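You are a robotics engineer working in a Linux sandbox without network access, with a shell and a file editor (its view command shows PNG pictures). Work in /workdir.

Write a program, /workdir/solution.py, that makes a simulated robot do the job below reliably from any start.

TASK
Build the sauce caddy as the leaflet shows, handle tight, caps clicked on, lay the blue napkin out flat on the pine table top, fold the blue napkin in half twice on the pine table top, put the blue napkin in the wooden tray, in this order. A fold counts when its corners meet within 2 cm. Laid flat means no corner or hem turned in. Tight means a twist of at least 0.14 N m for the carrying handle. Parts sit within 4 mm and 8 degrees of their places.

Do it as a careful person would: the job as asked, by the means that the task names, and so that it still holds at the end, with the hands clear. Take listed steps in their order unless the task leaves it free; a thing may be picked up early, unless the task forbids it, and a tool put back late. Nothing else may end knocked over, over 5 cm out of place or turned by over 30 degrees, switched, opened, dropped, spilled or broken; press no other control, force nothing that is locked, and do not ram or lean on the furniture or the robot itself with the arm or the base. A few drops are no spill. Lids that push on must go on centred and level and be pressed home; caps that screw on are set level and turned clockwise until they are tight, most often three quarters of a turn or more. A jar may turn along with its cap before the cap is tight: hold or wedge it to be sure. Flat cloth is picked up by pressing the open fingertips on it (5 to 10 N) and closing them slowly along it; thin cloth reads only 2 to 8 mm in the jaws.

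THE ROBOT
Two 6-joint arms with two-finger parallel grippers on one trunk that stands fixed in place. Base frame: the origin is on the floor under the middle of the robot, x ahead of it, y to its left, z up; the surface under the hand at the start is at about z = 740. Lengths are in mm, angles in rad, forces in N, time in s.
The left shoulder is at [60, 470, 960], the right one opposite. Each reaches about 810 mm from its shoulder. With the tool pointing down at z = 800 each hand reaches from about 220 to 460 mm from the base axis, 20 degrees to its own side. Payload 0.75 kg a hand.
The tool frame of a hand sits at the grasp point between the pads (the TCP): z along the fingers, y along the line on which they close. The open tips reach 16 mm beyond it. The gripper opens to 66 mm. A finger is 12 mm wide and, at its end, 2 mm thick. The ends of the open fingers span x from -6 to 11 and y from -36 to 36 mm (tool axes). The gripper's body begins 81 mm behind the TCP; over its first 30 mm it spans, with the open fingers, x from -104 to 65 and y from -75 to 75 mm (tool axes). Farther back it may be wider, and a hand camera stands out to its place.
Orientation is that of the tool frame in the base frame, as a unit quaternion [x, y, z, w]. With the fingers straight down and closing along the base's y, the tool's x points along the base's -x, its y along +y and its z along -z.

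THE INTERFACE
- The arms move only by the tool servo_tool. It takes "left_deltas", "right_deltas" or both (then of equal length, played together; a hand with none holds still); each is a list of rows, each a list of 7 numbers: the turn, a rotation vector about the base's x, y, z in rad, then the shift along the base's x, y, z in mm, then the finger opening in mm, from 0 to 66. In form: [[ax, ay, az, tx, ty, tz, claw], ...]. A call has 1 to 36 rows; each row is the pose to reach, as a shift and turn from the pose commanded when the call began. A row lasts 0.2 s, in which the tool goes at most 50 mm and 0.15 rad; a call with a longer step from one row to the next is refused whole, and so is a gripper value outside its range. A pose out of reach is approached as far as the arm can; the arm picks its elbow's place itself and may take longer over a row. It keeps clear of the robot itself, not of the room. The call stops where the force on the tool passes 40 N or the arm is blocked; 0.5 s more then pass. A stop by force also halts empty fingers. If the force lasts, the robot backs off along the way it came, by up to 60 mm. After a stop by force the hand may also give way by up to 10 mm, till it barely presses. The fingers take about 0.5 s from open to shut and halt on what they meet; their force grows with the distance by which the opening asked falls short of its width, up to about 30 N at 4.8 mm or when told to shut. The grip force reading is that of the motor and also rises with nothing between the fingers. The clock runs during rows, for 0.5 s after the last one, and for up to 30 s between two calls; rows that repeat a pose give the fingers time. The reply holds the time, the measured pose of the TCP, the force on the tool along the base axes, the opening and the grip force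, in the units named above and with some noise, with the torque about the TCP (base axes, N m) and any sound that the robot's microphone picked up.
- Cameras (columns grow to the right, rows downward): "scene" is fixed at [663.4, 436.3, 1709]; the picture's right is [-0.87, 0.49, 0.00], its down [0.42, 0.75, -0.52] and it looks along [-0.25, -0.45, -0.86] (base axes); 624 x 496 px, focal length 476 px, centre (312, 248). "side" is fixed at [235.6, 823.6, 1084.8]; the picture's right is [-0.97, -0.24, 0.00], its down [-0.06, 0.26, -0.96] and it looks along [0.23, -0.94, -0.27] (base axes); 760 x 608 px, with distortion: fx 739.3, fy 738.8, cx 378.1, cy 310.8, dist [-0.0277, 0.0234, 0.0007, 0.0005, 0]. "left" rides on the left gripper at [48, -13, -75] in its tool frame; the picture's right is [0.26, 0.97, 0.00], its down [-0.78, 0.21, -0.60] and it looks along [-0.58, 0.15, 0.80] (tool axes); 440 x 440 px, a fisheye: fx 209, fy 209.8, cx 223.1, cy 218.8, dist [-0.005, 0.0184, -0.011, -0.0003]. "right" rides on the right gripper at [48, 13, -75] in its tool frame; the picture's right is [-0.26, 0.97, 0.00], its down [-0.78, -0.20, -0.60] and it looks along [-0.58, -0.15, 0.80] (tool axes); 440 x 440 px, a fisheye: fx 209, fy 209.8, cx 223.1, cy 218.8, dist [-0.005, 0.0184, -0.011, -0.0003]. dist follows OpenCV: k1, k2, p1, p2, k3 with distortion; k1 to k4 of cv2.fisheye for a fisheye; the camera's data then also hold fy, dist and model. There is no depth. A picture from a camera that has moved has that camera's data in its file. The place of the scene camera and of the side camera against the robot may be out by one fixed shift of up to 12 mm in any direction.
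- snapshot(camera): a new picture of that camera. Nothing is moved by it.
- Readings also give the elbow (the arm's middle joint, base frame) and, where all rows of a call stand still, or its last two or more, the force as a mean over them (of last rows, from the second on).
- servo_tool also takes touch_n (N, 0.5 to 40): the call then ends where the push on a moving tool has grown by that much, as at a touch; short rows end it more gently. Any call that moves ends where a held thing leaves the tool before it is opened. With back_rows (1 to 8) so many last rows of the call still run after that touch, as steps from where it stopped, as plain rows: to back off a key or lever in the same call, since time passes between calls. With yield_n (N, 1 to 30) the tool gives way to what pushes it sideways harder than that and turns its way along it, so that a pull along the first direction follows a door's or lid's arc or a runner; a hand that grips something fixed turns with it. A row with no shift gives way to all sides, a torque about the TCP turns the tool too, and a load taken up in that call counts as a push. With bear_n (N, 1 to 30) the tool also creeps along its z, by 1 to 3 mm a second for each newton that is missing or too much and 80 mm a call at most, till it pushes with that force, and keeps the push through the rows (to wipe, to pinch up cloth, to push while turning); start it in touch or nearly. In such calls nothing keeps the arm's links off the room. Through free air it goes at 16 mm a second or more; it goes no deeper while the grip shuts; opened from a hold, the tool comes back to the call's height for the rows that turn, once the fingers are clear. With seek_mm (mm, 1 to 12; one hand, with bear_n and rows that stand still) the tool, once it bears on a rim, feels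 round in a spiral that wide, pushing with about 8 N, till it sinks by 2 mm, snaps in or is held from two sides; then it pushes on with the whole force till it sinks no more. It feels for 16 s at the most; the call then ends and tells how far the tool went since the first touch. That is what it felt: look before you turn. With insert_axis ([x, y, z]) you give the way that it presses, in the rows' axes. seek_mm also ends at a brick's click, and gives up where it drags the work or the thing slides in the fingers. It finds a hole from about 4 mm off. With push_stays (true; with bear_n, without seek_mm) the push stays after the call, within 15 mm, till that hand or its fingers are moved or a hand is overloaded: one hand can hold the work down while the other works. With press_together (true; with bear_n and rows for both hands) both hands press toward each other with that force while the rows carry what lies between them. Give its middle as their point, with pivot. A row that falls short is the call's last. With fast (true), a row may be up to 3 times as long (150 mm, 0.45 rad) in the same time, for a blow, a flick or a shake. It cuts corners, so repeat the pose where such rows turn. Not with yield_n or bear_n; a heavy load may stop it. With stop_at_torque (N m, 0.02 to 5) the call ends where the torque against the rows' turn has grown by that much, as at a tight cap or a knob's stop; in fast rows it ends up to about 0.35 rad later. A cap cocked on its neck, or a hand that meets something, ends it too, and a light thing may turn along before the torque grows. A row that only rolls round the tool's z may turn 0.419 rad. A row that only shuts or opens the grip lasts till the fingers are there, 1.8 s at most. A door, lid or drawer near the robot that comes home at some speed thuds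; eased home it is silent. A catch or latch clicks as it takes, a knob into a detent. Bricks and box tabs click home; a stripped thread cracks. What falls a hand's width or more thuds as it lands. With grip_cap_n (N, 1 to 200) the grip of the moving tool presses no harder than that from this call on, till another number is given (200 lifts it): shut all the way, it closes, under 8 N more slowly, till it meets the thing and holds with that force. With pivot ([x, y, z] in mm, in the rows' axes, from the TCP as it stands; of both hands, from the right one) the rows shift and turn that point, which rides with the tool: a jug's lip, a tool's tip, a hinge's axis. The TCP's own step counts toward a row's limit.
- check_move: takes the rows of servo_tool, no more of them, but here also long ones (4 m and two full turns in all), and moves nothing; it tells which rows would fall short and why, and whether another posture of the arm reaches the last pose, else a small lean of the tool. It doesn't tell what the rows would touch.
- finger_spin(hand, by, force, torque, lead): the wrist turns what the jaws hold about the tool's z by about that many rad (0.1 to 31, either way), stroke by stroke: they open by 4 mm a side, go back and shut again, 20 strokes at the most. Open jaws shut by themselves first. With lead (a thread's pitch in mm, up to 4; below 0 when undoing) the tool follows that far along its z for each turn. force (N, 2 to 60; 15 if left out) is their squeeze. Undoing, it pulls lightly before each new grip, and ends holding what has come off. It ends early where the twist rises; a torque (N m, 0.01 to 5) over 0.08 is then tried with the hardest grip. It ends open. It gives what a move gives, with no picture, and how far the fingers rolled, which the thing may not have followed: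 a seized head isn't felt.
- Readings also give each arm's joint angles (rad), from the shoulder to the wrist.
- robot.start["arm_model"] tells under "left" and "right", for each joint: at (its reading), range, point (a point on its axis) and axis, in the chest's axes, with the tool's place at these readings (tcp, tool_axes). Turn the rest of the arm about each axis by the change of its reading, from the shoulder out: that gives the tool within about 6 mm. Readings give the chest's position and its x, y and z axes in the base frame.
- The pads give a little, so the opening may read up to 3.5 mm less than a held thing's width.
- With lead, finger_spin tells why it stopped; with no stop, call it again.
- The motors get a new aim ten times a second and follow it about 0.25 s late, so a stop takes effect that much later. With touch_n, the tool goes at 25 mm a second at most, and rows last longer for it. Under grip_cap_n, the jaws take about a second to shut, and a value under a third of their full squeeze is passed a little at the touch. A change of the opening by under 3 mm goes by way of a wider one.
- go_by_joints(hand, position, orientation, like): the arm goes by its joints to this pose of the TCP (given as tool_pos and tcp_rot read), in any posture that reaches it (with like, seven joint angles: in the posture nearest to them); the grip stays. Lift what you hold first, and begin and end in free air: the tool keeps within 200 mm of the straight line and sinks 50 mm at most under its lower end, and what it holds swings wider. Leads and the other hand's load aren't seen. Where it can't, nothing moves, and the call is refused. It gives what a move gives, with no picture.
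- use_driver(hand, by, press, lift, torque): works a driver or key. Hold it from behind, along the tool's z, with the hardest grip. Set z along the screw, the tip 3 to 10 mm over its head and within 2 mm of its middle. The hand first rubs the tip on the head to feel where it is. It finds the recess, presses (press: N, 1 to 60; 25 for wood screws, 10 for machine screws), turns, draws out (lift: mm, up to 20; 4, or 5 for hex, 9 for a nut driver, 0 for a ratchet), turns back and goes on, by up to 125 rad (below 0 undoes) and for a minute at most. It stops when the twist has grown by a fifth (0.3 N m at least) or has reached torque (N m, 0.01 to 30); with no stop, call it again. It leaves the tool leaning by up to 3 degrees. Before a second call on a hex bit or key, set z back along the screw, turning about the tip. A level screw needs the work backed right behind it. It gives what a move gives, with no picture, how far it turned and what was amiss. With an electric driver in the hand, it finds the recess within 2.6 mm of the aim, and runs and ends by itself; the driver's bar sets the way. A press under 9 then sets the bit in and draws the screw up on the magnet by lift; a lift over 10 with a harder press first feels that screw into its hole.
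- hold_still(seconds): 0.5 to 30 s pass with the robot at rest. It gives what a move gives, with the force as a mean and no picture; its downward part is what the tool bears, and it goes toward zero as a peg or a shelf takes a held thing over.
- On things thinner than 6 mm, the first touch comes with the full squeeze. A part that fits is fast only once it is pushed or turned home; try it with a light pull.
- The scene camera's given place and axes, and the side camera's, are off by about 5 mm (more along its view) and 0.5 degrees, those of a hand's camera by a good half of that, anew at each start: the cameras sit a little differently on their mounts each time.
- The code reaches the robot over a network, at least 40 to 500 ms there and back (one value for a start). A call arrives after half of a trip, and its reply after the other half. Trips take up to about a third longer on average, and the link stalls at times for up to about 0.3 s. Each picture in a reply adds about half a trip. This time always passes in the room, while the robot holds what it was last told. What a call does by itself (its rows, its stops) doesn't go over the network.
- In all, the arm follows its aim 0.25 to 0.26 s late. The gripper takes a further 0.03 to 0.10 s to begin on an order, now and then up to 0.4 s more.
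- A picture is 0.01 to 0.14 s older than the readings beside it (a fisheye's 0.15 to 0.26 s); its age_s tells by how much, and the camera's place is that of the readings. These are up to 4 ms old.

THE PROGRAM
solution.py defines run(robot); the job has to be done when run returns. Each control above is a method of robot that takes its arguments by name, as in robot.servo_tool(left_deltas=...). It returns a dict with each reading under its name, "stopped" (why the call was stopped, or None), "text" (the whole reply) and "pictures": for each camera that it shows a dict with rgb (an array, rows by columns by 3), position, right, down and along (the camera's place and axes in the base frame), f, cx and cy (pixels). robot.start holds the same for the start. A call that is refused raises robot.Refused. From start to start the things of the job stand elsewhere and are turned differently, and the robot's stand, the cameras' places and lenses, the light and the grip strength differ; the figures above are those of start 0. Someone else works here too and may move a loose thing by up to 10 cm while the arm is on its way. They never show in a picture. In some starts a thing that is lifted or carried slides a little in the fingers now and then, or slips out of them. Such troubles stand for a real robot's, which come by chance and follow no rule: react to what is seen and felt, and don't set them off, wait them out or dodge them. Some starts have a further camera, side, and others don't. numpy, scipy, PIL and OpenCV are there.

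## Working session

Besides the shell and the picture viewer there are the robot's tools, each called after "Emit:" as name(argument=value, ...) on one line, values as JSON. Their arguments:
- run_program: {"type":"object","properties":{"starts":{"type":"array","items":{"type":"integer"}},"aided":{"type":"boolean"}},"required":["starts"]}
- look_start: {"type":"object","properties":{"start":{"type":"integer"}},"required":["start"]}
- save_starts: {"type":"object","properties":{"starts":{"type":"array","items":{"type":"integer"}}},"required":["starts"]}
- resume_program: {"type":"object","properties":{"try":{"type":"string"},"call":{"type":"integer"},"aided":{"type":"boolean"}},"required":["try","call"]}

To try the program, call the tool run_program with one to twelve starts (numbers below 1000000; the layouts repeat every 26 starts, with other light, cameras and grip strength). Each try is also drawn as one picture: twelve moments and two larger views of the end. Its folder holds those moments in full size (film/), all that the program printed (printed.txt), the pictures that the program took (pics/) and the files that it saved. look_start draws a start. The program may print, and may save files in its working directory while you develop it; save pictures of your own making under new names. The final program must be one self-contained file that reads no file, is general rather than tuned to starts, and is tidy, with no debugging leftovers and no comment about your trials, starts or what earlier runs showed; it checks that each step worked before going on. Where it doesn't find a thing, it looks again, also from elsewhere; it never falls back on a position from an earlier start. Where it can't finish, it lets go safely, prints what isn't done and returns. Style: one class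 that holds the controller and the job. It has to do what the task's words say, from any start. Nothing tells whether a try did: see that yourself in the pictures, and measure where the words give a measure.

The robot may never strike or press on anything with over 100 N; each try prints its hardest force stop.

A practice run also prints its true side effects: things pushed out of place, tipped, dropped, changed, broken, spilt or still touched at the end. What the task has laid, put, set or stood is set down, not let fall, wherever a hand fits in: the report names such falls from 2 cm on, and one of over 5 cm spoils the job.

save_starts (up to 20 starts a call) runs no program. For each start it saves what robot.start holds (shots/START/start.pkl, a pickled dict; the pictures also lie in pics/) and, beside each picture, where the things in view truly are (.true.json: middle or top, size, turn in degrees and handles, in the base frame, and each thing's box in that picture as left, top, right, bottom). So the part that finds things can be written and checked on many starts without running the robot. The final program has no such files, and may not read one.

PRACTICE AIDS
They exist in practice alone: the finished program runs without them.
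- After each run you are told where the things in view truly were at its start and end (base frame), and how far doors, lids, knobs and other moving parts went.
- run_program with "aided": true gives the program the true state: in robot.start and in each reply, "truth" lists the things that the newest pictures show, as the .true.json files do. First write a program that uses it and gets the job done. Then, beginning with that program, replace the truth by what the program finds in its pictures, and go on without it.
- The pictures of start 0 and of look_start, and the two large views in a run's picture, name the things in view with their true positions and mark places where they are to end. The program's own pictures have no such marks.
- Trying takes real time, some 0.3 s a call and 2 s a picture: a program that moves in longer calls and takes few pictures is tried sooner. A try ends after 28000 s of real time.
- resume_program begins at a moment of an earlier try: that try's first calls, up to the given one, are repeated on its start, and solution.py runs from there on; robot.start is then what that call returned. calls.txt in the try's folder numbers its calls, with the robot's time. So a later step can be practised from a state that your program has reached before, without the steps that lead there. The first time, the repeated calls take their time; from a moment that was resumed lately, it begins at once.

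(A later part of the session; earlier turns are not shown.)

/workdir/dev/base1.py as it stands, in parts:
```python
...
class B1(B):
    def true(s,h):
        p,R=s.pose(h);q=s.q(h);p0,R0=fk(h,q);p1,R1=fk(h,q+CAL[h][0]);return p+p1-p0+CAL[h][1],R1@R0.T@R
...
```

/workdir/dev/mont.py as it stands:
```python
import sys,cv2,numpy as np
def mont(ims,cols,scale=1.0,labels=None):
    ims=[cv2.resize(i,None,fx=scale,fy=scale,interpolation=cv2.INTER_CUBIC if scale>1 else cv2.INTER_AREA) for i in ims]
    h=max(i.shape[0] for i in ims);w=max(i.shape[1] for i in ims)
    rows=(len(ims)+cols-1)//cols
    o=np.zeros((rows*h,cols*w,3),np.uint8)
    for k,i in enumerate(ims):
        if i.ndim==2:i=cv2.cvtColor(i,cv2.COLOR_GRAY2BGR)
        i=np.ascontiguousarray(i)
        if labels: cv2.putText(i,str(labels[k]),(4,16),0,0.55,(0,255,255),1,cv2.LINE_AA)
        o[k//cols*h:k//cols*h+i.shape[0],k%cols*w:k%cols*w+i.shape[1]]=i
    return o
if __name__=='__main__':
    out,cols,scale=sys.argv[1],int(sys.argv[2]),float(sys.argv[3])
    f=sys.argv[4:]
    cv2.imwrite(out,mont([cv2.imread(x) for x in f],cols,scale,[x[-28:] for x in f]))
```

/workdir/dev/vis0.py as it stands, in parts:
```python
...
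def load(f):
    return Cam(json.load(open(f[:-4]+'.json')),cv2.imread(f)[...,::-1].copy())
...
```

```bash
cd /workdir; cat src/50* src/60*
```

```text
class Job:
    """Controls the robot and does the job. A step that can't be done raises RuntimeError."""

    def __init__(self, robot):
        self.robot = robot
        self.reading = dict(robot.start)
        self.snaps = 0
        self.things = {}
        self.heap = np.zeros((0, 3))
        self.cameras = {}
        self.arms = {}
        for name, picture in robot.start['pictures'].items():
            camera = self.cameras[name] = Record(pine=None, mount=self.camera_pose(picture))
            if name in HANDS:
                camera.mount = compose(invert(self.read_pose(name)), camera.mount)
                camera.error = unknown([.006] * 3 + [3, 3, 6])
                self.arms[name] = Record(
                    error=unknown([.025, .02, .02, .06, .04, .05, 5, 5, 5]), gap=OPEN, load=None,
                    play=np.radians([.08, .5, .4, .15, .25, .1]), slack=np.zeros(6))
            else:
                camera.error = unknown([.009] * 3 + [8, 8, 12])

    # ------------------------------------------------------------ moving

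    def call(self, control, **arguments):
        reply = getattr(self.robot, control)(**arguments)
        self.reading.update(reply)
        self.snaps += any(line.startswith('heard') and 'snap' in line for line in reply['text'].split('\n'))
        self.follow_up()
        return reply

    def read_pose(self, hand):
        return (np.array(self.reading[hand + '_tool_pos'], float),
                Rotation.from_quat(self.reading[hand + '_tcp_rot']).as_matrix())

    def gap(self, hand):
        return self.reading[hand + '_finger_gap']

    def joints(self, hand):
        return inverse(hand, *self.read_pose(hand), self.reading[hand + '_joint angles'][4])

    def joints_for(self, hand, pose, roll=0.):
        error = self.arms[hand].error.value
        return inverse(hand, pose[0] - error[6:], pose[1], roll) - error[:6]

    def tool(self, hand, joints=None):
        """Where the tool truly is, now or at these joint readings."""
        error = self.arms[hand].error.value
        pos, rot = forward(hand, (self.joints(hand) if joints is None else joints) + error[:6])
        return pos + error[6:], rot

    def send(self, steps, **options):
        """Plays (shift, turn) steps, counted from the present command, in calls of legal size."""
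        still = (np.zeros(3), np.eye(3))
        rows = {hand: [still] for hand in steps}
        for row in zip(*steps.values()):
            count = 1 + int(max(max(norm(pos - done[-1][0]) / 49.5,
                                    norm(turn_vector(rot @ done[-1][1].T)) / .148)
                                for (pos, rot), done in zip(row, rows.values())))
            for step, done in zip(row, rows.values()):
                done += between(done[-1], step, count)
        for first in range(0, max(map(len, rows.values())) - 1, 36):
            reply = self.call('servo_tool', **options, **{
                hand + '_deltas': [np.r_[turn_vector(rot @ done[first][1].T), pos - done[first][0],
                                         self.arms[hand].gap].tolist()
                                   for pos, rot in done[first + 1:first + 37]]
                for hand, done in rows.items()})
            if reply['stopped'] or 'out of reach' in reply['text']:
                return {**reply, 'stopped': reply['stopped'] or 'out of reach'}
        return reply

    def stay(self, hands, rows, **options):
        return self.send({hand: [(np.zeros(3), np.eye(3))] * rows for hand in hands}, **options)

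    def grip(self, hand, gap, **options):
        self.arms[hand].gap = gap
        return self.stay([hand], 4, **options)

    def slide_fingers(self, hands, gap, anchors=None, **options):
        """Opens or shuts the fingers slowly; the finger that lies toward a hand's anchor stays put."""
        for _ in range(4):
            count = int(max(abs(gap - self.gap(hand)) for hand in hands) / 4) + 2
            rows = {}
            for hand in hands:
                gaps = np.clip([*np.linspace(self.gap(hand), gap, count)[1:], gap, gap], 0, OPEN)
                shifts = np.outer((self.gap(hand) - gaps) / 2, anchors[hand] if anchors else np.zeros(3))
                rows[hand + '_deltas'] = np.c_[0 * shifts, shifts, gaps].tolist()
                self.arms[hand].gap = gap
            if not self.call('servo_tool', **rows, **options)['stopped']:
                break

    def follow(self, tracks, speed=1., rest=0, **options):
        """Moves along tracks of joint angles, leading each joint by the lag its friction causes."""
        poses = [[forward(hand, q) for q in track] for hand, track in tracks.items()]
        lengths = np.max([[max(norm(b[0] - a[0]) / 36, norm(turn_vector(b[1] @ a[1].T)) / .11)
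                           for a, b in zip(way, way[1:])] for way in poses], 0)
        marks = np.r_[0, np.cumsum(lengths + 1e-6)]
        time = np.linspace(0, 1, int(marks[-1] / speed) + 3)[1:]
        eased = marks[-1] * (time - .1 * np.sin(2 * np.pi * time) - .025 * np.sin(4 * np.pi * time))
        steps, before = {}, {}
        for hand, track in tracks.items():
            arm, start = self.arms[hand], self.read_pose(hand)
            before[hand], last, steps[hand] = arm.slack, track[0], []
            for q in np.transpose([np.interp(eased, marks, joint) for joint in np.transpose(track)]):
                arm.slack = np.clip(arm.slack + (q - last) / .0015, -1, 1)
                pos, rot = forward(hand, q + (arm.slack - before[hand]) * arm.play)
                steps[hand].append((pos - start[0], rot @ start[1].T))
                last = q
            steps[hand] += steps[hand][-1:] * rest
        reply = self.send(steps, **options)
        if not (reply['stopped'] or options) and marks[-1] < 5:
            for hand, track in tracks.items():
                arm = self.arms[hand]
                reversal = (arm.slack - before[hand]) * (abs(track[-1] - track[0]) > .02)
                short = np.clip(track[-1] - self.joints(hand), -.012, .012)
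                arm.play = np.clip(arm.play + .07 * reversal * short, 0, .022)
        return reply

    def line(self, hand, poses, start=None):
        """The track that leads straight from pose to pose."""
        track = [self.joints(hand) if start is None else start]
        for a, b in zip([self.tool(hand, track[0]), *poses], poses):
            for pose in between(a, b, 12):
                track.append(self.joints_for(hand, pose, track[-1][3]))
        return track

    def swing(self, hand, pose):
        """The track on which all joints turn evenly to a pose."""
        return list(np.linspace(self.joints(hand), self.joints_for(hand, pose), 25))

    def move(self, hand, *poses, **options):
        return self.follow({hand: self.line(hand, poses)}, **options)

    def settle(self, hand, pose, tolerance=1.5, tries=4):
        """Moves to a pose, and on until the soft arm has really got there."""
        for _ in range(tries):
            pos, rot = self.tool(hand)
            if (norm((pose[0] - pos) * (1, 1, .4)) < tolerance
                    and norm(turn_vector(pose[1] @ rot.T)) < .015 * tolerance):
                return True
            if self.move(hand, pose, speed=.5, rest=1)['stopped']:
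                break
        return False

    def empty_hands(self):
        return [hand for hand in HANDS if self.arms[hand].gap > 0]

    def rest_pose(self, hand):
        return np.array([290., 600. * SIDE[hand], 1060.]), pointing(.3 * SIDE[hand])

    # ------------------------------------------------------------ seeing

    @staticmethod
    def camera_pose(picture):
        left, _, right = np.linalg.svd(np.transpose([picture[k] for k in ('right', 'down', 'along')]))
        return np.array(picture['position'], float), left @ right

    def look(self, name):
        """Takes a picture; the view's pose follows the calibration."""
        picture = self.call('snapshot', camera=name)['pictures'][name]
        camera, rgb = self.cameras[name], np.asarray(picture['rgb'])
        if camera.pine is None:
            camera.pine = pine_colour(rgb)
        view = Record(
            name=name, fisheye=picture.get('model') == 'fisheye',
            focal=np.array([picture['f'], picture.get('fy', picture['f'])]),
            centre=np.array([picture['cx'], picture['cy']]),
            dist=np.array(picture.get('dist', [0] * 5), float),
            smooth=cv2.GaussianBlur(rgb, (0, 0), .7), maps=colour_maps(rgb, camera.pine),
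            free=np.full(rgb.shape[:2], 255, np.uint8))
        if name in HANDS:
            joints = inverse(name, *compose(self.camera_pose(picture), invert(camera.mount)),
                             self.joints(name)[3])
            flex = unknown([.001] * 3 + [.3] * 3)
            view.unknowns = [camera.error, self.arms[name].error, flex]
            view.hand = Record(unknowns=view.unknowns[1:], gap=self.gap(name),
                               pose=lambda: displaced(self.tool(name, joints), flex.value))
            view.pose = lambda: displaced(compose(view.hand.pose(), camera.mount), camera.error.value)
        else:
            view.unknowns = [camera.error]
            view.pose = lambda: displaced(camera.mount, camera.error.value)
        self.refresh(view)
        return view

    def refresh(self, view):
        """Brings a view's pose up to date; masks the hand's own fingers and the leaflet's print."""
        view.pos, view.rot = view.pose()
        view.free[:] = 0 if view.name in HANDS else 255
        if view.name in HANDS:
            pos, rot = view.hand.pos, view.hand.rot = view.hand.pose()
            cv2.circle(view.free, view.centre.astype(int).tolist(), int(1.08 * view.focal[0]), 255, -1)
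            view.free[int(view.centre[1] + .65 * view.focal[1]):] = 0
            for piece in finger_pieces(view.hand.gap):
                blank_out(view.free, project(view, piece @ rot.T + pos), 2)
        view.open = np.minimum(view.free, 255 - view.maps['dark'])
        view.real = view.open.copy()
        leaflet = self.things['leaflet']
        if leaflet.pos is not None:
            slope = np.array([LEAFLET_LEAN, 0, LEAFLET_HEIGHT])
            face = np.array([[slope * t + (0, y * (LEAFLET_HALF + 5), 0) for y in np.linspace(-1, 1, 7)]
                             for t in np.linspace(0, 1, 5)]) @ leaflet.rot.T + leaflet.pos
            for i, k in product(range(4), range(6)):
                patch = face[i:i + 2, k:k + 2].reshape(4, 3)
                if ((patch - view.pos) @ view.rot[:, 2]).min() > 0:
                    blank_out(view.real, project(view, patch), 1)

    def add_thing(self, name, kind, colour, base=None, offset=()):
        self.things[name] = Record(name=name, kind=kind, colour=colour, pos=None, rot=np.eye(3),
                                   base=self.things.get(base), offset=np.array(offset, float),
                                   fitted=False)

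    def scan(self, views, thing, near=None, radius=0.):
        """Searches for a standing thing, near a place or all over the table; gives score and pose."""
        coarse = {'table': 30, 'leaflet': 16, 'tray': 12, 'caddy': 10}.get(thing.kind, 6)
        yaws = {'leaflet': np.arange(-.35, .36, .07), 'tray': np.arange(8) * np.pi / 16,
                'caddy': np.arange(8) * np.pi / 16}.get(thing.kind, [0.])
        if near is not None:
            places = grid(at_height(near, TABLE), radius, radius, coarse)
        elif thing.kind == 'table':
            places = grid((570, 0, TABLE), 150, 390, coarse)
        elif thing.kind == 'leaflet':
            places = grid(self.things['table'].pos + (80, 0, 0), 112, 496, coarse)
        else:
            places = grid(self.things['table'].pos, *BOX['table'][:2], coarse)
        if thing.kind not in ('table', 'leaflet') and self.things['leaflet'].pos is not None:
            local = (places - self.things['leaflet'].pos) @ self.things['leaflet'].rot
            places = places[(local[:, 0] < 0) | (abs(local[:, 1]) > LEAFLET_HALF)]
        _, pos, yaw = search(views, thing, places, yaws)
        score, pos, yaw = search(views, thing, grid(pos, coarse, coarse, coarse / 4),
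                                 yaw + np.linspace(-.09, .09, 7) if len(yaws) > 1 else yaws)
        return score, (pos, rot_z(yaw))

    def find_all(self, views):
        for thing in self.things.values():
            thing.score, pose = self.scan(views, thing)
            thing.pos, thing.rot = pose if thing.score > .25 or thing.kind == 'table' else (None, pose[1])
            if thing.kind == 'leaflet':
                for view in views:
                    self.refresh(view)

    def calibrate(self, views, sightings, noise):
        """Fits the arms, the cameras and the things' places to what has been seen."""
        blocks = {id(block): block for view in views for block in view.unknowns}
        places = [loosen(thing, on_table(thing))
                  for thing in self.things.values() if thing.pos is not None]
        adjust(sightings, [*blocks.values(), *places], noise)
        for view in views:
            self.refresh(view)

    def spot(self, views, radius):
        """Rough sightings of the things' middles, for as long as the cameras are far off."""
        sightings = []
        for view, thing in product(views, self.things.values()):
            if thing.pos is not None and thing.kind not in ('table', 'leaflet'):
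                score, (pos, _) = self.scan([view], thing, thing.pos, radius)
                middle = UP * template(thing.kind)[0][0, 2]
                if score > .5:
                    sightings.append(Record(view=view, thing=thing, points=np.array([middle] * 2),
                                            pixels=project(view, pos + middle), across=np.eye(2)))
        return sightings

    @staticmethod
    def edges(view, thing, reach):
        eye = (view.pos - thing.pos) @ thing.rot
        return [trace(view, thing, edge, reach) for edge in outlines(thing, eye) if len(edge[0])]

    @staticmethod
    def finger_edges(view, reach):
        sightings = []
        for side, (outward, tip, root) in product((-1, 1), FINGER_EDGES):
            points = (np.linspace(tip, root, 24) + (0, view.hand.gap / 2, 0)) * (1, side, 1)
            tangents = np.tile(unit(points[1] - points[0]), (len(points), 1))
            normals = np.tile((0., side * outward, 0.), (len(points), 1))
            sightings.append(trace(view, view.hand, (points, tangents, normals, 'finger'), reach))
        return sightings

    def list_things(self):
        self.add_thing('table', 'table', 'pine')
        self.add_thing('leaflet', 'leaflet', 'white')
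        self.add_thing('tray', 'tray', 'brown')
        self.add_thing('caddy', 'caddy', 'brown')
        self.add_thing('handle', 'handle', 'brown', 'caddy', UP * BOX['caddy'][2])
        wells = {colour: (x * WELL_OFFSET, y * WELL_OFFSET, WELL_FLOOR) for colour, (x, y) in WELL_OF.items()}
        self.add_thing('salt', 'salt', 'white', 'caddy', wells['white'])
        for colour in SAUCES:
            self.add_thing(colour + ' bottle', 'bottle', colour, 'caddy', wells[colour])
            self.add_thing(colour + ' cap', 'cap', colour, colour + ' bottle', UP * CAP_SEAT)

    def survey(self):
        """Looks the table over, finds the things and calibrates both arms against them."""
        self.list_things()
        self.follow({hand: self.swing(hand, self.rest_pose(hand)) for hand in HANDS})
        fixed = self.overview()
        views = fixed + self.sweep()
        self.work_out(fixed, views)
        self.find_heap(views)
        self.find_plate(views)

    def overview(self):
        """The fixed cameras' views, with the arms out of the way."""
        for hand in HANDS:
            self.park(hand)
        return [self.look(name) for name in self.cameras if name not in HANDS]

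    def sweep(self):
        """Views from the empty hands, from all round the table."""
        views = []
        for index in range(len(SURVEY)):
            tracks = {}
            for hand in self.empty_hands():
                mirror = np.array([1, SIDE[hand], 1, 1, SIDE[hand], SIDE[hand]])
                station = SURVEY[index if hand == 'left' else index - len(SURVEY) // 2]
                pos, spot, heading = np.split(mirror * station, [3, 5])
                tracks[hand] = self.swing(hand, (pos, aimed(at_height(spot, TABLE) - pos, heading[0])))
                self.arms[hand].gap = OPEN if index % 3 != 1 else 40.
            self.follow(tracks, rest=2)
            views += [self.look(hand) for hand in tracks]
        return views

    def locate(self, thing):
        """Searches the whole table for a thing that is not where it was."""
        views, rot = self.overview(), thing.rot if thing.kind in BOX else np.eye(3)
        for again in (True, False):
            score, (thing.pos, turned) = self.scan([self.isolate(view, thing) for view in views], thing)
            thing.rot = least_turned(turned, rot)
            if score > .2:
                close = self.look_at(thing.pos, grid(thing.pos + UP * 290, 180, 180, 90))
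                if self.recheck([close] if close else views, thing):
                    return
            if again:
                views = self.overview() + self.sweep()
        thing.pos = None
        raise RuntimeError(f'the {thing.name} is not to be found')

    def work_out(self, fixed, views):
        def fingers(reach):
            return [s for view in views[len(fixed):] for s in self.finger_edges(view, reach)]

        for reach in (22, 14, 8, 4):
            self.calibrate(views, fingers(reach), reach)
        for evidence, radius, noise in ((fixed, 96, 6.), (views, 36, 3.)):
            self.find_all(evidence)
            self.calibrate(views, self.spot(views, radius) + fingers(4), noise)
        for reaches in ((8, 6, 4), (5, 3, 2, 2)):
            self.find_all(views)
            marks = [thing for thing in self.things.values()
                     if thing.pos is not None and thing.kind not in ('leaflet', 'salt', 'handle')]
            for reach in reaches:
                found = [s for view, thing in product(views, marks) for s in self.edges(view, thing, reach)]
                self.calibrate(views, found + fingers(reach), .4 * reach)
        self.find_all(views)
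        for thing in self.things.values():
            if thing.pos is not None and thing.kind != 'leaflet':
                self.measure(views, thing, on_table(thing))

    def measure(self, views, thing, sigma, frame=None, reaches=(8, 5, 3, 2, 2)):
        """Fits a thing, with all that is fitted to it, to its edges; gives the share found in place."""
        change, parts = loosen(thing, sigma, frame), {thing.name: thing}
        for part in self.things.values():
            if part.fitted and part.base.name in parts:
                parts[part.name] = part
                part.unknowns = [change]
                part.pose = lambda part=part: compose(part.base.pose(), (part.offset, np.eye(3)))
                part.pos, part.rot = part.pose()
        sights = [(self.isolate(view, part), part) for view, part in product(views, parts.values())]
        for reach in reaches:
            sightings = [s for view, part in sights for s in self.edges(view, part, reach)]
            adjust(sightings, [change], .5 * reach)
        found = sum((abs(misfit(s)) < 1.2).sum() for s in sightings)
        return found / (sum(s.expected for s in sightings) + 5)

    def isolate(self, view, thing):
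        """A copy of the view in which things that hide this one, or look like it, are masked."""
        view = Record(**{**vars(view), 'free': view.free.copy()})
        for other in self.things.values():
            if other is thing or other.pos is None or other.kind in ('table', 'leaflet'):
                continue
            hull = hull_points(other)
            alike = other.colour == thing.colour and thing.kind != 'handle'
            hides = other.kind in PROFILE and (
                thing.pos is None or thing.kind not in PROFILE or other.pos[2] > thing.pos[2] + 60
                or (hull[:, 2].max() > thing.pos[2]
                    and norm((other.pos - view.pos)[:2]) < norm((thing.pos - view.pos)[:2])))
            if (alike or hides) and ((hull - view.pos) @ view.rot[:, 2]).min() > 0:
                blank_out(view.free, project(view, hull), 2)
        view.open, view.real = np.minimum(view.open, view.free), np.minimum(view.real, view.free)
        return view

    def recheck(self, views, thing):
        """Measures a thing on the table anew, even if it was moved; tells whether it is seen."""
        pos, rot = thing.pos, thing.rot
        fits = [(.4, pos, rot), (self.measure(views, thing, on_table(thing)) + .1, thing.pos, thing.rot)]
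        if fits[1][0] < .6:
            thing.pos = None
            score, (thing.pos, turned) = self.scan([self.isolate(view, thing) for view in views],
                                                   thing, pos, 130)
            thing.rot = least_turned(turned, rot)
            if score > .25:
                fits.append((self.measure(views, thing, on_table(thing)), thing.pos, thing.rot))
        share, thing.pos, thing.rot = max(fits, key=lambda fit: fit[0])
        self.follow_up()
        return share > .4

    def find_heap(self, views):
        """The space that the napkin fills, as points."""
        table = self.things['table']
        points = np.vstack([grid(table.pos + UP * z, *BOX['table'][:2], 10) for z in range(2, 70, 12)])
        blue, seen = np.zeros((2, len(points)))
        for view in views:
            pixels = project(view, points)
            visible = sample(view.real, pixels)
            blue += visible * sample(view.maps['blue'], pixels)
            seen += visible
        self.heap = points[blue > .8 * seen + .3]
```

```bash
cd /workdir; cat src/70* src/80* src/99*; cat dev/wrap.py; cat dev/traced.txt; cat dev/t.py; cat dev/cl dev/bc.py
```

```text
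    # ------------------------------------------------------------ planning

    def arm_spheres(self, hand, track, gap=None):
        """Spheres that cover the arm and its load, for each set of joint angles."""
        arm = self.arms[hand]
        body = hand_spheres(hand, self.gap(hand) if gap is None else gap)
        for thing in self.carried(hand) if gap is None else ():
            pos, rot = compose(invert(self.tool(hand)), (thing.pos, thing.rot))
            spheres = thing_spheres(thing)
            body = np.vstack([body, np.c_[spheres[:, :3] @ rot.T + pos, spheres[:, 3]]])
        centres = []
        for q in track:
            elbow, wrist, rot = arm_frames(hand, q + arm.error.value[:6])
            centres.append(np.vstack([(body[:, :3] + UP * HAND_LENGTH) @ rot.T + wrist,
                                      np.linspace(elbow, wrist, 6)]))
        return np.array(centres) + arm.error.value[6:], np.r_[body[:, 3], [48] * 6]

    def clearance(self, hand, track, gap=None, ignore=()):
        """How far the arm keeps from everything; given a gap, as if empty and the other parked."""
        centres, radii = self.arm_spheres(hand, track, gap)
        room = centres[..., 2] - TABLE + np.where(radii < 8, 30, 0)
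        room = np.minimum(room, norm((centres - SHOULDER[hand])[..., :2]) - 90
                          + 3 * np.maximum(centres[..., 2] - SHOULDER[hand][2], 0))
        skipped = [thing.name for thing in (*ignore, *self.carried(hand))]
        for thing in self.things.values():
            if thing.pos is not None and thing.name not in skipped:
                room = np.minimum(room, distance_to(thing, centres))
        if len(self.heap):
            room = np.minimum(room, KDTree(self.heap).query(centres, distance_upper_bound=120)[0] - 4)
        if gap is None:
            others, sizes = self.arm_spheres(OTHER[hand], [self.joints(OTHER[hand])])
            for centre, size in zip(others[0][sizes > 10], sizes[sizes > 10]):
                room = np.minimum(room, norm(centres - centre) - size - 10)
        return (room - radii).min(1)

    def reaches(self, hand, *poses):
        return all(within_limits(self.joints_for(hand, pose)) for pose in poses)

    def awkwardness(self, hand, poses, gap, headroom=0., ignore=()):
        """A cost for each pose, which is come at from above; infinite where it can't be taken."""
        joints = np.array([[self.joints_for(hand, raised(pose, height))
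                            for height in np.linspace(0, headroom, 3 if headroom else 1)]
                           for pose in poses])
        cost = np.full(len(poses), np.inf)
        fine = within_limits(joints).all(1)
        if fine.any():
            q = joints[fine]
            room = self.clearance(hand, q.reshape(-1, 6), gap, ignore).reshape(len(q), -1).min(1)
            cost[fine] = (np.where(room > 1, 4 * np.exp(-room.clip(0) / 8), np.inf)
                          + 1.5 * ramp(q[:, :, 2].min(1), 1.1, .5) ** 2 + 1.5 * ramp(abs(q[:, 0, 4]), .6, 0) ** 2
                          + ramp(q[:, 0, 1], 1.1, 1.2) + .3 * q[:, 0, 3] ** 2 + .04 * q[:, 0, 5] ** 2)
        return cost

    def overhead(self, hand, pose, z):
        """The pose raised to a height, and drawn in as far as the arm's reach demands."""
        pos = at_height(pose[0], max(z, pose[0][2]))
        least_bend = JOINT_LOW[2] - .05 + .4 * ramp(pos[2] - pose[0][2], 60, 120)
        for _ in range(20):
            if self.joints_for(hand, (pos, pose[1]))[2] > least_bend:
                break
            pos = pos + 12 * unit((SHOULDER[hand] - pos) * (1, 1, 0))
        return pos, pose[1]

    def travel(self, hand, pose, speed=1.):
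        for _ in range(4):
            self.follow({hand: self.way_to(hand, pose)}, speed, rest=2)
            if norm(self.tool(hand)[0] - pose[0]) < 30:
                return
        raise RuntimeError(f'the {hand} arm does not get to where it is sent')

    def way_to(self, hand, pose):
        """A track to a pose in free air that keeps clear of everything."""
        ways = []
        for z in (0, 880, 920, 960, 1000, 1050, 1100, 1160):
            track = self.line(hand, [self.overhead(hand, self.tool(hand), z)])
            top = self.joints_for(hand, self.overhead(hand, pose, z))
            track += list(np.linspace(track[-1], top, 30)) + self.line(hand, [pose], top)
            room = self.clearance(hand, track)
            ways.append((min(room[12:44].min(), 30), -z, track))
            if ways[-1][0] == 30:
                break
        return max(ways)[2]

    def park(self, hand):
        if norm(self.tool(hand)[0] - self.rest_pose(hand)[0]) > 40:
            self.travel(hand, self.rest_pose(hand))

    def best_grasp(self, hand, thing, pose, tilt, gap, ignore=()):
        """The cost and heading of the best grasp at this tilt, were the thing at this pose."""
        headings = bearing((pose[0] - SHOULDER[hand]) @ pose[1]) + np.arange(24) * np.pi / 12
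        cost = self.awkwardness(hand, [grasp_on(thing.kind, pose, heading, tilt) for heading in headings],
                                gap, HOVER, [thing, *ignore])
        return cost.min(), headings[cost.argmin()]

    def grasp_costs(self, hand, thing, pose, play, tilts=TILTS):
        gap = min(OPEN, GRASP[thing.kind][2] + play)
        return np.array([self.best_grasp(hand, thing, pose, tilt, gap, self.mates(thing, pose))[0]
                         + (.5 if tilt >= 0 else 1.5) * abs(tilt) for tilt in tilts])

    def mates(self, thing, pose):
        """The part that the thing is joined to, if the pose is its seat."""
        return [thing.base] if norm(pose[0] - self.seat(thing)[0]) < 1 else []

    def viewpoint(self, target, places):
        """The hand and pose, with the camera at one of the places, from which to see a point best."""
        options = []
        for hand in self.empty_hands():
            poses, penalties = [], []
            for place, heading, tilt in product(places, np.arange(12) * np.pi / 6, (0, .35, .7)):
                rot = pointing(heading, tilt)
                off_axis = np.arccos(unit(target - place) @ rot[:, 2])
                if off_axis < .3 or (off_axis < .75 and -.3 < unit(target - place) @ rot[:, 0] < .05):
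                    poses.append((place - rot @ self.cameras[hand].mount[0], rot))
                    penalties.append(off_axis + norm(target - place) / 300
                                     + norm(place - self.tool(hand)[0]) / 1500)
            if poses:
                cost = self.awkwardness(hand, [raised(pose, -20) for pose in poses], OPEN, 20) + penalties
                options.append((cost.min(), hand, poses[cost.argmin()]))
        cost, hand, pose = min(options, default=(np.inf, None, None))
        return (hand, pose) if np.isfinite(cost) else None

    def look_at(self, target, places):
        """A view of a point from one of the places, or None if no hand gets there."""
        found = self.viewpoint(target, places)
        if not found:
            return None
        hand, pose = found
        self.park(OTHER[hand])
        self.arms[hand].gap = OPEN
        self.travel(hand, pose)
        return self.look(hand)

    # ------------------------------------------------------------ handling parts

    def seat(self, thing):
        """Where the part belongs, on its base as that stands now."""
        return compose((thing.base.pos, thing.base.rot), (thing.offset, np.eye(3)))

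    def carried(self, hand):
        load = self.arms[hand].load
        if load is None:
            return []
        return [load] + [thing for thing in self.things.values() if thing.fitted and load.kind == 'caddy']

    def follow_up(self):
        """Moves what the hands hold along with them, and fitted parts along with their bases."""
        for hand, arm in self.arms.items():
            if arm.load is not None:
                arm.load.pos, arm.load.rot = compose(self.tool(hand), arm.hold)
        for thing in self.things.values():
            if thing.fitted:
                thing.pos, thing.rot = self.seat(thing)

    def find_plate(self, views):
        """Turns the caddy's frame so that the brass plate lies toward its -y."""
        caddy = self.things['caddy']
        sides = [caddy.rot @ rot_z(k * np.pi / 2) for k in range(4)]

        def evidence(view):
            view = self.isolate(view, caddy)
            brass, weight = np.transpose([brassiness(view, caddy.pos, rot) for rot in sides])
            return (np.clip(brass, 0, .25) - .09) * weight

        total, unseen = sum(map(evidence, views), np.zeros(4)), [0, 1, 2, 3]
        while unseen and not (total.max() > .15 and np.sort(total)[2] < .01):
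            side = max(unseen, key=total.__getitem__)
            unseen.remove(side)
            places = [sides[side] @ (x, -y, z) + caddy.pos
                      for x in (-80, 0, 80) for y, z in ((170, 150), (200, 190), (230, 250))]
            view = self.look_at(sides[side] @ (0, -68, 14) + caddy.pos, places)
            if view:
                total += 3 * evidence(view)
        caddy.rot = sides[total.argmax()]

    def pick(self, hand, thing, tilt):
        """Takes a part up from the table; tells whether it is in the hand."""
        arm, width = self.arms[hand], GRASP[thing.kind][2]
        self.park(OTHER[hand])
        cost, heading = self.best_grasp(hand, thing, (thing.pos, thing.rot), tilt, min(OPEN, width + 22))
        planned = thing.pos

        def grasp():
            return grasp_on(thing.kind, (thing.pos, thing.rot), heading, tilt)

        arm.gap = OPEN
        self.travel(hand, raised(grasp(), HOVER))
        for height in (20, 0):
            if not self.recheck([self.look(hand)], thing):
                thing.pos = None
            if thing.pos is None or norm(thing.pos - planned) > 12:
                self.move(hand, self.overhead(hand, self.tool(hand), TABLE + 200))
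                return False
            arm.gap = min(OPEN, width + 22)
            self.settle(hand, raised(grasp(), height), 1.5 + height / 8)
        self.grip(hand, 0.)
        if abs(self.gap(hand) + 2 - width) > 6:
            self.let_go(hand)
            return False
        pos, rot = compose(invert(self.tool(hand)), (thing.pos, thing.rot))
        middle = pos + rot[:, 2] * GRASP[thing.kind][0]
        arm.load, arm.hold = thing, (pos - middle * (0, 1, 0), rot)
        self.move(hand, raised(self.tool(hand), HOVER), speed=.5, rest=2)
        return self.check_hold(hand, self.look(hand))

    def check_hold(self, hand, view):
        """Measures how the part lies in the fingers; tells whether it is still there."""
        arm = self.arms[hand]
        thing, tool = arm.load, (view.hand.pos, view.hand.rot)
        if self.gap(hand) < 2:
            arm.load = thing.pos = None
            return False
        fits = []
        for bonus, sigma, reaches in ((.08, [.007, .01, 0, .5, .2, .5], (5, 3, 2, 2)),
                                      (0, [.02, .05, 0, 1.5, .2, 2], (14, 9, 5, 3, 2, 2))):
            thing.pos, thing.rot = compose(tool, arm.hold)
            pads = (thing.pos + thing.rot[:, 2] * GRASP[thing.kind][0], tool[1])
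            fits.append((self.measure([view], thing, sigma, pads, reaches) + bonus, thing.pos, thing.rot))
        arm.hold = compose(invert(tool), max(fits, key=lambda fit: fit[0])[1:])
        self.follow_up()
        return True

    def let_go(self, hand, play=14):
        """Opens the fingers till they are free, and lifts the hand off."""
        self.arms[hand].load = None
        for _ in range(3):
            self.grip(hand, min(OPEN, self.gap(hand) + play))
            if self.reading[hand + '_gripper_force'] < 2:
                break
        clear = self.overhead(hand, self.tool(hand), self.tool(hand)[0][2] + HOVER)
        if self.move(hand, clear, speed=.4, rest=2)['stopped']:
            self.move(hand, clear, speed=.4, rest=2)

    def holding_at(self, hand, pos, rot):
        """The tool's pose, near to this rotation, at which its load stands upright at pos."""
        offset, within = self.arms[hand].hold
        axis = rot @ within[:, 2]
        rot = turn(unit(np.cross(axis, UP)) * np.arccos(np.clip(axis[2], -1, 1))) @ rot
        return pos - rot @ offset, rot

    def bring(self, hand, pose, height):
        """Carries the load to above a pose; gives the tool's rotation for setting it down."""
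        thing, axis = self.arms[hand].load, self.arms[hand].hold[1][:, 2]
        tilt = np.arctan2(-axis[0], -axis[2])
        _, heading = self.best_grasp(hand, thing, pose, tilt, self.gap(hand) + 12, self.mates(thing, pose))
        rot = grasp_on(thing.kind, pose, heading, tilt)[1]
        self.travel(hand, self.holding_at(hand, pose[0] + UP * height, rot), speed=.8)
        return rot

    def press(self, hand, force, rows, **options):
        return self.stay([hand], rows, bear_n=force, insert_axis=[0, 0, -1], **options)

    def lower(self, hand, pos):
        """Lowers the load to a place, or until it bears on something; gives the height that is left."""
        thing = self.arms[hand].load
        for _ in range(3):
            before = thing.pos[2]
            self.move(hand, self.holding_at(hand, pos, self.tool(hand)[1]), speed=.15, rest=1, touch_n=9)
            if thing.pos[2] < pos[2] + 1.5 or thing.pos[2] > before - 2:
                break
        return thing.pos[2] - pos[2]

    def set_down(self, hand, pos):
        """Stands the load on the table."""
        thing = self.arms[hand].load
        rot = self.bring(hand, (pos, np.eye(3)), 30)
        if self.check_hold(hand, self.look(hand)):
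            self.settle(hand, self.holding_at(hand, pos + UP * 10, rot), 2.)
            self.lower(hand, pos)
            self.let_go(hand, 22)
            thing.pos, thing.rot = pos, np.eye(3)

    def offer_up(self, hand, thing, height):
        """Brings the held part to just above its seat, by sight; tells whether it is still held."""
        caddy = self.things['caddy']
        for _ in range(4):
            planned = self.seat(thing)
            rot = self.bring(hand, planned, height + 25)
            for extra, tolerance in ((7, 2.5), (0, 1.1)):
                view = self.look(hand)
                if not self.check_hold(hand, view):
                    return False
                if not self.recheck([view], caddy) and extra:
                    self.locate(caddy)
                    if norm(self.seat(thing)[0] - planned[0]) < 10:
                        self.bring(hand, planned, height + 25)
                if norm(self.seat(thing)[0] - planned[0]) >= 10:
                    break
                target = self.seat(thing)[0] + UP * (height + extra)
                self.settle(hand, self.holding_at(hand, target, rot), tolerance, 6)
            else:
                return True
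        raise RuntimeError('the caddy does not stay in its place')

    def engage(self, hand, thing, rim, home):
        """Slips the held part past the rim of its seat, down to home; tells whether it went in."""
        for attempt in range(4):
            if not self.offer_up(hand, thing, rim + 5):
                return False
            target = self.seat(thing)[0] + UP * home
            if self.lower(hand, target) > .6 * (rim - home) and attempt:
                self.press(hand, 4, 8, seek_mm=5)
            if thing.pos[2] - target[2] < .6 * (rim - home):
                return True
        raise RuntimeError(f'the {thing.name} does not go onto its seat')

    def roll(self, hand, centre, angle, **options):
        """Turns the upright hand about the vertical through a point."""
        pos, rot = self.tool(hand)
        return self.move(hand, *[(at_height(centre, pos[2]), pointing(bearing(-rot[:, 0]) + part))
                                 for part in np.linspace(0, angle, 5)[1:]], **options)

    def screw_on(self, hand, handle):
        """Turns the handle home stroke by stroke, bearing down so that the caddy can't turn along."""
        if not self.engage(hand, handle, 12, 3):
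            return False
        for _ in range(10):
            self.press(hand, 14, 6)
            stroke = np.clip(SIDE[hand] * self.joints(hand)[5] + 2.3, .1, 4.8)
            tight = False
            if self.roll(hand, self.tool(hand)[0], -stroke, bear_n=14, stop_at_torque=.24)['stopped']:
                for _ in range(3):
                    self.send({hand: [(np.zeros(3), rot_z(-.04 * min(row, 4))) for row in range(1, 7)]},
                              bear_n=16)
                    tight = self.reading[hand + '_moment'][2] > .26
                    if tight:
                        break
            self.press(hand, 1, 6)
            self.arms[hand].load, handle.fitted = None, True
            self.grip(hand, 50.)
            if tight:
                return True
            self.recheck([self.look(hand)], self.things['caddy'])
            self.roll(hand, handle.pos, 2.5 - SIDE[hand] * self.joints(hand)[5])
            heading = bearing(-self.tool(hand)[1][:, 0])
            self.settle(hand, grasp_on('handle', (handle.pos, np.eye(3)), heading, 0))
            self.grip(hand, 0.)
            if self.gap(hand) < 20:
                self.let_go(hand)
                return False
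        raise RuntimeError('the handle does not come tight')

    def put_in_well(self, hand, thing):
        return self.engage(hand, thing, BOX['caddy'][2] - WELL_FLOOR, 0)

    def click_on(self, hand, cap):
        """Presses the cap onto its bottle until it is heard to snap."""
        snaps = self.snaps
        for _ in range(3):
            if not self.engage(hand, cap, 11, 2):
                return False
            for force in (18, 25, 30):
                if self.snaps == snaps:
                    self.press(hand, force, 8)
            self.press(hand, 1, 8)
            if self.snaps > snaps:
                return True
        raise RuntimeError(f'the {cap.name} does not click on')

    def seated(self, hand, thing):
        """Lets go of a part, and tells whether it is then seen on its seat; a cap was heard to be."""
        thing.fitted = True
        self.let_go(hand, 10)
        view = self.look(hand)
        self.recheck([view], self.things['caddy'])
        return thing.kind == 'cap' or (
            self.measure([view], thing, [.01, .01, 0, 1, 1, 1], reaches=(4, 3, 2)) > .25
            and norm(thing.pos - self.seat(thing)[0]) < 4)

    def route(self, thing):
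        """The hand and tilt to take a part with, and where to stand it for the other hand, if need be."""
        here = {hand: self.grasp_costs(hand, thing, (thing.pos, thing.rot), 22) for hand in HANDS}
        there = {hand: self.grasp_costs(hand, thing, self.seat(thing), 10) for hand in HANDS}
        if thing.kind == 'handle':
            there = {hand: np.where(TILTS == 0, cost, np.inf) for hand, cost in there.items()}
        options = [((here[hand] + there[hand]).min(), hand, TILTS[(here[hand] + there[hand]).argmin()], None)
                   for hand in HANDS]
        last = min(HANDS, key=lambda hand: there[hand].min())
        for first in HANDS:
            if min(option[0] for option in options) > here[first].min() + there[last].min() + 2:
                spots = self.free_spots(thing)
                far = np.maximum(norm(spots - SHOULDER[last]), norm(spots - SHOULDER[first]) - 110)
                for spot in spots[np.argsort(far.clip(520) + norm(spots - thing.pos) / 20)[:20]]:
                    pose = (spot, np.eye(3))
                    onward = self.grasp_costs(last, thing, pose, 22, [TILTS[there[last].argmin()]])[0]
                    cost = here[first] + self.grasp_costs(first, thing, pose, 22) + onward + there[last].min()
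                    brink = ramp(spot[0] - self.things['table'].pos[0] + BOX['table'][0], 110, 40)
                    options.append((cost.min() + 1 + brink, first, TILTS[cost.argmin()], spot))
        cost, *plan = min(options, key=lambda option: option[0])
        if not np.isfinite(cost):
            raise RuntimeError(f'no hand can get at the {thing.name}')
        return plan

    def free_spots(self, thing):
        """Places on the table with room all round."""
        table = self.things['table']
        spots = grid(table.pos, BOX['table'][0] - 40, BOX['table'][1] - 50, 25)
        room = np.min([distance_to(other, spots + UP * 10) for other in self.things.values()
                       if other.pos is not None and other is not thing], 0)
        if len(self.heap):
            room = np.minimum(room, KDTree(self.heap[:, :2]).query(spots[:, :2])[0])
        return spots[room > 50]

    def fit(self, thing, join):
        """Gets a part onto its seat, trying again until it is seen to sit there."""
        for _ in range(8):
            if thing.pos is None:
                self.locate(thing)
            hand, tilt, spot = self.route(thing)
            if not self.pick(hand, thing, tilt):
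                continue
            if spot is not None:
                self.set_down(hand, spot)
            elif join(hand, thing) and self.seated(hand, thing):
                return
            else:
                thing.fitted, thing.pos = False, None
        raise RuntimeError(f'the {thing.name} would not go on')

    def build_caddy(self):
        self.fit(self.things['handle'], self.screw_on)
        for name in ['salt'] + [colour + ' bottle' for colour in SAUCES]:
            self.fit(self.things[name], self.put_in_well)
        for colour in SAUCES:
            self.fit(self.things[colour + ' cap'], self.click_on)


def run(robot):
    Job(robot).run()
import pickle, traceback, time as _time
cv2.setNumThreads(1)
class Recorder:
    def __init__(s,rb):
        s.rb=rb;s.start=rb.start;s.Refused=rb.Refused;s.f=open('rec.pkl','wb');s.n=0;s.put('start',{},rb.start)
    def put(s,name,k,r):
        r=dict(r);r['pictures']={c:{**p,'rgb':cv2.imencode('.png',p['rgb'])[1]} for c,p in r.get('pictures',{}).items()}
        pickle.dump((name,k,r),s.f);s.f.flush()
    def __getattr__(s,name):
        def f(**k):
            r=getattr(s.rb,name)(**k);s.n+=1;s.put(name,k,r);return r
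        return f
exec(open('/workdir/dev/hooks.py').read())
def run(robot):
    m=__import__('re').match(r'#resume (\S+) (\d+)',BODY)
    job=DevJob.restore(Recorder(robot),m[1],int(m[2])) if m else DevJob(Recorder(robot));t0=_time.time()
    try: exec(open('/workdir/dev/cx.py').read()+BODY,{**globals(),'job':job})
    except Exception:
        job.say(traceback.format_exc());print(traceback.format_exc().splitlines()[-1])
    job.keep();job.say('END real',round(_time.time()-t0),'cpu',round(_time.process_time()))
route pick set_down look_at fit lower locate seated pinch spread trail
#resume 041_start23 640
h='right';c=A(345,-58,740)
job.arms[h].gap=66.
job.follow({h:job.swing(h,raised(pinch_pose(c,pointing(2.5)),50))},rest=1)
job.settle(h,raised(pinch_pose(c,pointing(2.5)),12),2.5)
job.press(h,4,6);job.hang('pin')
job.roll(h,job.tool(h)[0],-np.pi,bear_n=4,speed=.6);job.hang('turned')
job.lead({h:[(job.fingertips(h)+UP*100,job.tool(h)[1])]},.4)
Q=VQ((345.,-60))
dragtray(Q,A(0,-1,0))
job.hang('end');job.look('right')
#!/bin/bash
/workdir/dev/lg $@ | grep -v -E "settle| press " | sed -E 's/, /,/g; s/\. / /g; s/\.\]/]/g; s/ Fy [^g]*/ /'
"""bc.py run start size cols files...: crops round the blue, montage; files are globs in pics/ or top*"""
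import cv2,numpy as np,sys,glob
d=f'/workdir/runs/{int(sys.argv[1]):03d}_start{sys.argv[2]}/';S=int(sys.argv[3]);C=int(sys.argv[4])
def crop(f):
    im=cv2.imread(f)
    if 'top_' in f:return cv2.resize(im,(S,S),interpolation=cv2.INTER_AREA)
    g=cv2.GaussianBlur(im,(0,0),1).astype(float);b=((g[...,0]+3)/(g[...,2]+3)>1.35).astype(np.uint8)
    n,l,st,_=cv2.connectedComponentsWithStats(b)
    if n<2:return cv2.resize(im,(S,S))
    x,y,w,h,_=st[1+st[1:,4].argmax()]
    s=max(w,h)+40;c=cv2.getRectSubPix(im,(int(s),int(s)),(float(x+w/2),float(y+h/2)))
    c=cv2.resize((255*(c/255)**.7).astype(np.uint8),(S,S),interpolation=cv2.INTER_CUBIC)
    cv2.putText(c,f.split('/')[-1][:-4],(3,14),0,.5,(0,0,0));return c
fs=[f for g in sys.argv[5:] for f in sorted(glob.glob(d+('' if g.startswith('top') else 'pics/')+g+'.png'))]
L=[crop(f) for f in fs];L+=[L[0]*0]*(-len(L)%C)
cv2.imwrite('/workdir/v/a.png',np.vstack([np.hstack(L[i:i+C]) for i in range(0,len(L),C)]))
```

```bash
cd /workdir; cat > dev/lay.py <<'E'
import json,glob,numpy as np
L={}
for s in range(26):
    T={}
    for f in glob.glob(f'/workdir/shots/{s}/pics/*.true.json')+glob.glob(f'/workdir/shots/{s}/*.true.json'):
        j=json.load(open(f));j=j if isinstance(j,list) else j.get('things',j)
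        for t in j:T[t['name']]=t
    L[s]=T
if __name__=='__main__':
  for s,T in L.items():
    g=lambda n:(np.round(T[n]['centre'][:2]).astype(int).tolist(),round(T[n]['yaw'])) if n in T else None
    print(s,'tray',g('wooden tray'),'table',g('pine table top'),'leaf',g('leaflet'),'caddy',g('sauce caddy'),'nap',g('blue napkin'))
E
python3 dev/lay.py; cat dev/lg; cat dev/ed.py dev/replay.py; grep -n "hem" src/20*; grep -n "^def " src/20*
```

```text
#!/bin/bash
# lg run start from to
awk -v a=${3:-0} -v b=${4:-99999} '($1+0>=a && $1+0<=b) || $1+0==0' /workdir/runs/$(printf %03d $1)_start$2/log.txt | sed -E 's/ gaps .*//; s/  +/ /g; s/\[ /[/g; s/ \]/]/g; s/\.0([],])/\1/g; s/the force on the tool changed by as much.*/touch/; s/stopped in row/row/; s/axis \[-?0\. -?0\.\] //; s/servo_tool //' | cut -c1-${W:-200}
import glob
def rep(a,b,n=1):
    fs=[f for f in glob.glob('/workdir/src/*.py') if a in open(f).read()]
    assert len(fs)==1,(fs,a[:80]);s=open(fs[0]).read();assert n==0 or s.count(a)==n,(s.count(a),a[:80])
    open(fs[0],'w').write(s.replace(a,b))
def span(a,z,b):
    """replace from the start of a up to (not including) z"""
    fs=[f for f in glob.glob('/workdir/src/*.py') if a in open(f).read()]
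    assert len(fs)==1,(fs,a[:80]);s=open(fs[0]).read();assert s.count(a)==1,a
    i=s.index(a);k=len(s) if z is None else s.index(z,i+len(a))
    open(fs[0],'w').write(s[:i]+b+s[k:])
def fn(b):
    """replace the function or method of the same name"""
    import re
    m=re.search(r'^( *)def (\w+)\(',b,re.M);ind,name=m.groups();a=f'\n{ind}def {name}('
    fs=[f for f in glob.glob('/workdir/src/*.py') if a in open(f).read()];assert len(fs)==1,(fs,name)
    s=open(fs[0]).read();i=s.index(a)+1
    e=re.search(r'\n\n+(?= {0,%d}\S)|\n*\Z'%len(ind),s[i:])
    open(fs[0],'w').write(s[:i]+b.strip('\n')+s[i+e.start():])
import pickle,sys,os,glob,time
os.environ.setdefault('OMP_NUM_THREADS','1');os.environ.setdefault('OPENBLAS_NUM_THREADS','1')
from sol import *
import sol
from mont import mont
cv2.setNumThreads(1)
exec(open('/workdir/dev/hooks.py').read())
def records(run):
    f=open(f'{run}/rec.pkl','rb');L=[]
    while True:
        try:L.append(pickle.load(f))
        except Exception:return L
def dec(r): return {**r,'pictures':{c:{**p,'rgb':cv2.imdecode(p['rgb'],1)} for c,p in r['pictures'].items()}}
class End(BaseException):pass
class Replay:
    class Refused(Exception):pass
    def __init__(s,run,stop=None): s.L=records(run);s.start=dec(s.L[0][2]);s.n=0;s.stop=stop
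    def __getattr__(s,name):
        def f(**k):
            s.n+=1
            if s.n>=len(s.L) or s.L[s.n][0]!=name or (s.stop and s.n>s.stop): raise End(s.n,name)
            return dec(s.L[s.n][2])
        return f
def rundir(s,n=None): return sorted(glob.glob(f'/workdir/runs/{"%03d"%n if n else "*"}_start{s}'))[-1]
def mk(run,stop=None,log='/dev/null'):
    j=DevJob(Replay(run,stop));j.logfile=log;return j
COL=dict(red=(0,0,255),green=(0,255,0),yellow=(0,255,255),blue=(255,0,0),brown=(0,70,140),white=(255,255,255),dark=(120,0,120),pine=(90,110,110))
def paint(v): return np.clip(sum(v.maps[k][...,None]/255*np.array(c) for k,c in COL.items()),0,255).astype(np.uint8)
def dots(im,uv,sc,col,r=7):
    for u in np.reshape(uv,(-1,2)):
        if np.abs(u).max()<2000:cv2.circle(im,tuple((((u+.5)*sc-.5)*8).astype(int).tolist()),r,col,-1,cv2.LINE_AA,3)
def show(v,things=(),sc=1,sight=(),mask=True):
    im=cv2.resize(v.smooth[...,::-1],None,fx=sc,fy=sc,interpolation=cv2.INTER_CUBIC)
    if mask:cv2.drawContours(im,cv2.findContours(cv2.resize(v.free,None,fx=sc,fy=sc,interpolation=0),cv2.RETR_LIST,1)[0],-1,(160,0,160),1)
    for t in things:
        if t.pos is None:continue
        P=template('leaflet')[0] if t.kind=='leaflet' else np.vstack([e[0] for e in outlines(t,(v.pos-t.pos)@t.rot)])
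        dots(im,project(v,P@t.rot.T+t.pos),sc,(255,255,0))
    for s in sight:
        if s.view is v:dots(im,s.pixels,sc,(0,0,255))
    return im
def at(run,n):
    """Job restored just before call n+1 of a (possibly resumed) run"""
    d=f'/workdir/runs/{run}';first=pickle.load(open(d+'/states.pkl','rb'))[0]
    rb=Replay(d);j=DevJob.restore(rb,run,n);j.logfile='/dev/stdout';rb.n=n-first
    for _,_,r in rb.L[:rb.n+1]:j.reading.update(r)
    return j
251:    if thing.kind == 'hem':
3:def lens(view, x, y):
11:def fisheye_gain(view, angle):
15:def project(view, points):
27:def rays(view, pixels):
42:def sample(image, pixels):
52:def ramp(x, zero, one):
56:def smoothed(rgb):
60:def pine_colour(rgb):
68:def colour_maps(rgb, pine):
93:def blank_out(mask, pixels, margin):
100:def finger_pieces(gap):
111:def template(kind):
140:def contrast(view, thing, places, yaw):
161:def search(views, thing, places, yaws=(0.,)):
178:def brassiness(view, pos, rot):
194:def round_outline(profile, eye):
230:def box_outline(size, eye):
241:def outlines(thing, eye):
266:def trace(view, thing, edge, reach):
305:def unknown(sigma):
310:def displaced(pose, twist):
314:def on_table(thing):
319:def loosen(thing, sigma, frame=None):
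329:def sensitivity(frame, columns, size):
343:def misfit(sighting, shift=0.):
348:def adjust(sightings, blocks, noise, rounds=4):Traceback (most recent call last):
  File "/workdir/dev/lay.py", line 12, in <module>
    print(s,'tray',g('wooden tray'),'table',g('pine table top'),'leaf',g('leaflet'),'caddy',g('sauce caddy'),'nap',g('blue napkin'))
                                            ~^^^^^^^^^^^^^^^^^^
  File "/workdir/dev/lay.py", line 11, in <lambda>
    g=lambda n:(np.round(T[n]['centre'][:2]).astype(int).tolist(),round(T[n]['yaw'])) if n in T else None
                         ~~~~^^^^^^^^^^
KeyError: 'centre'
```

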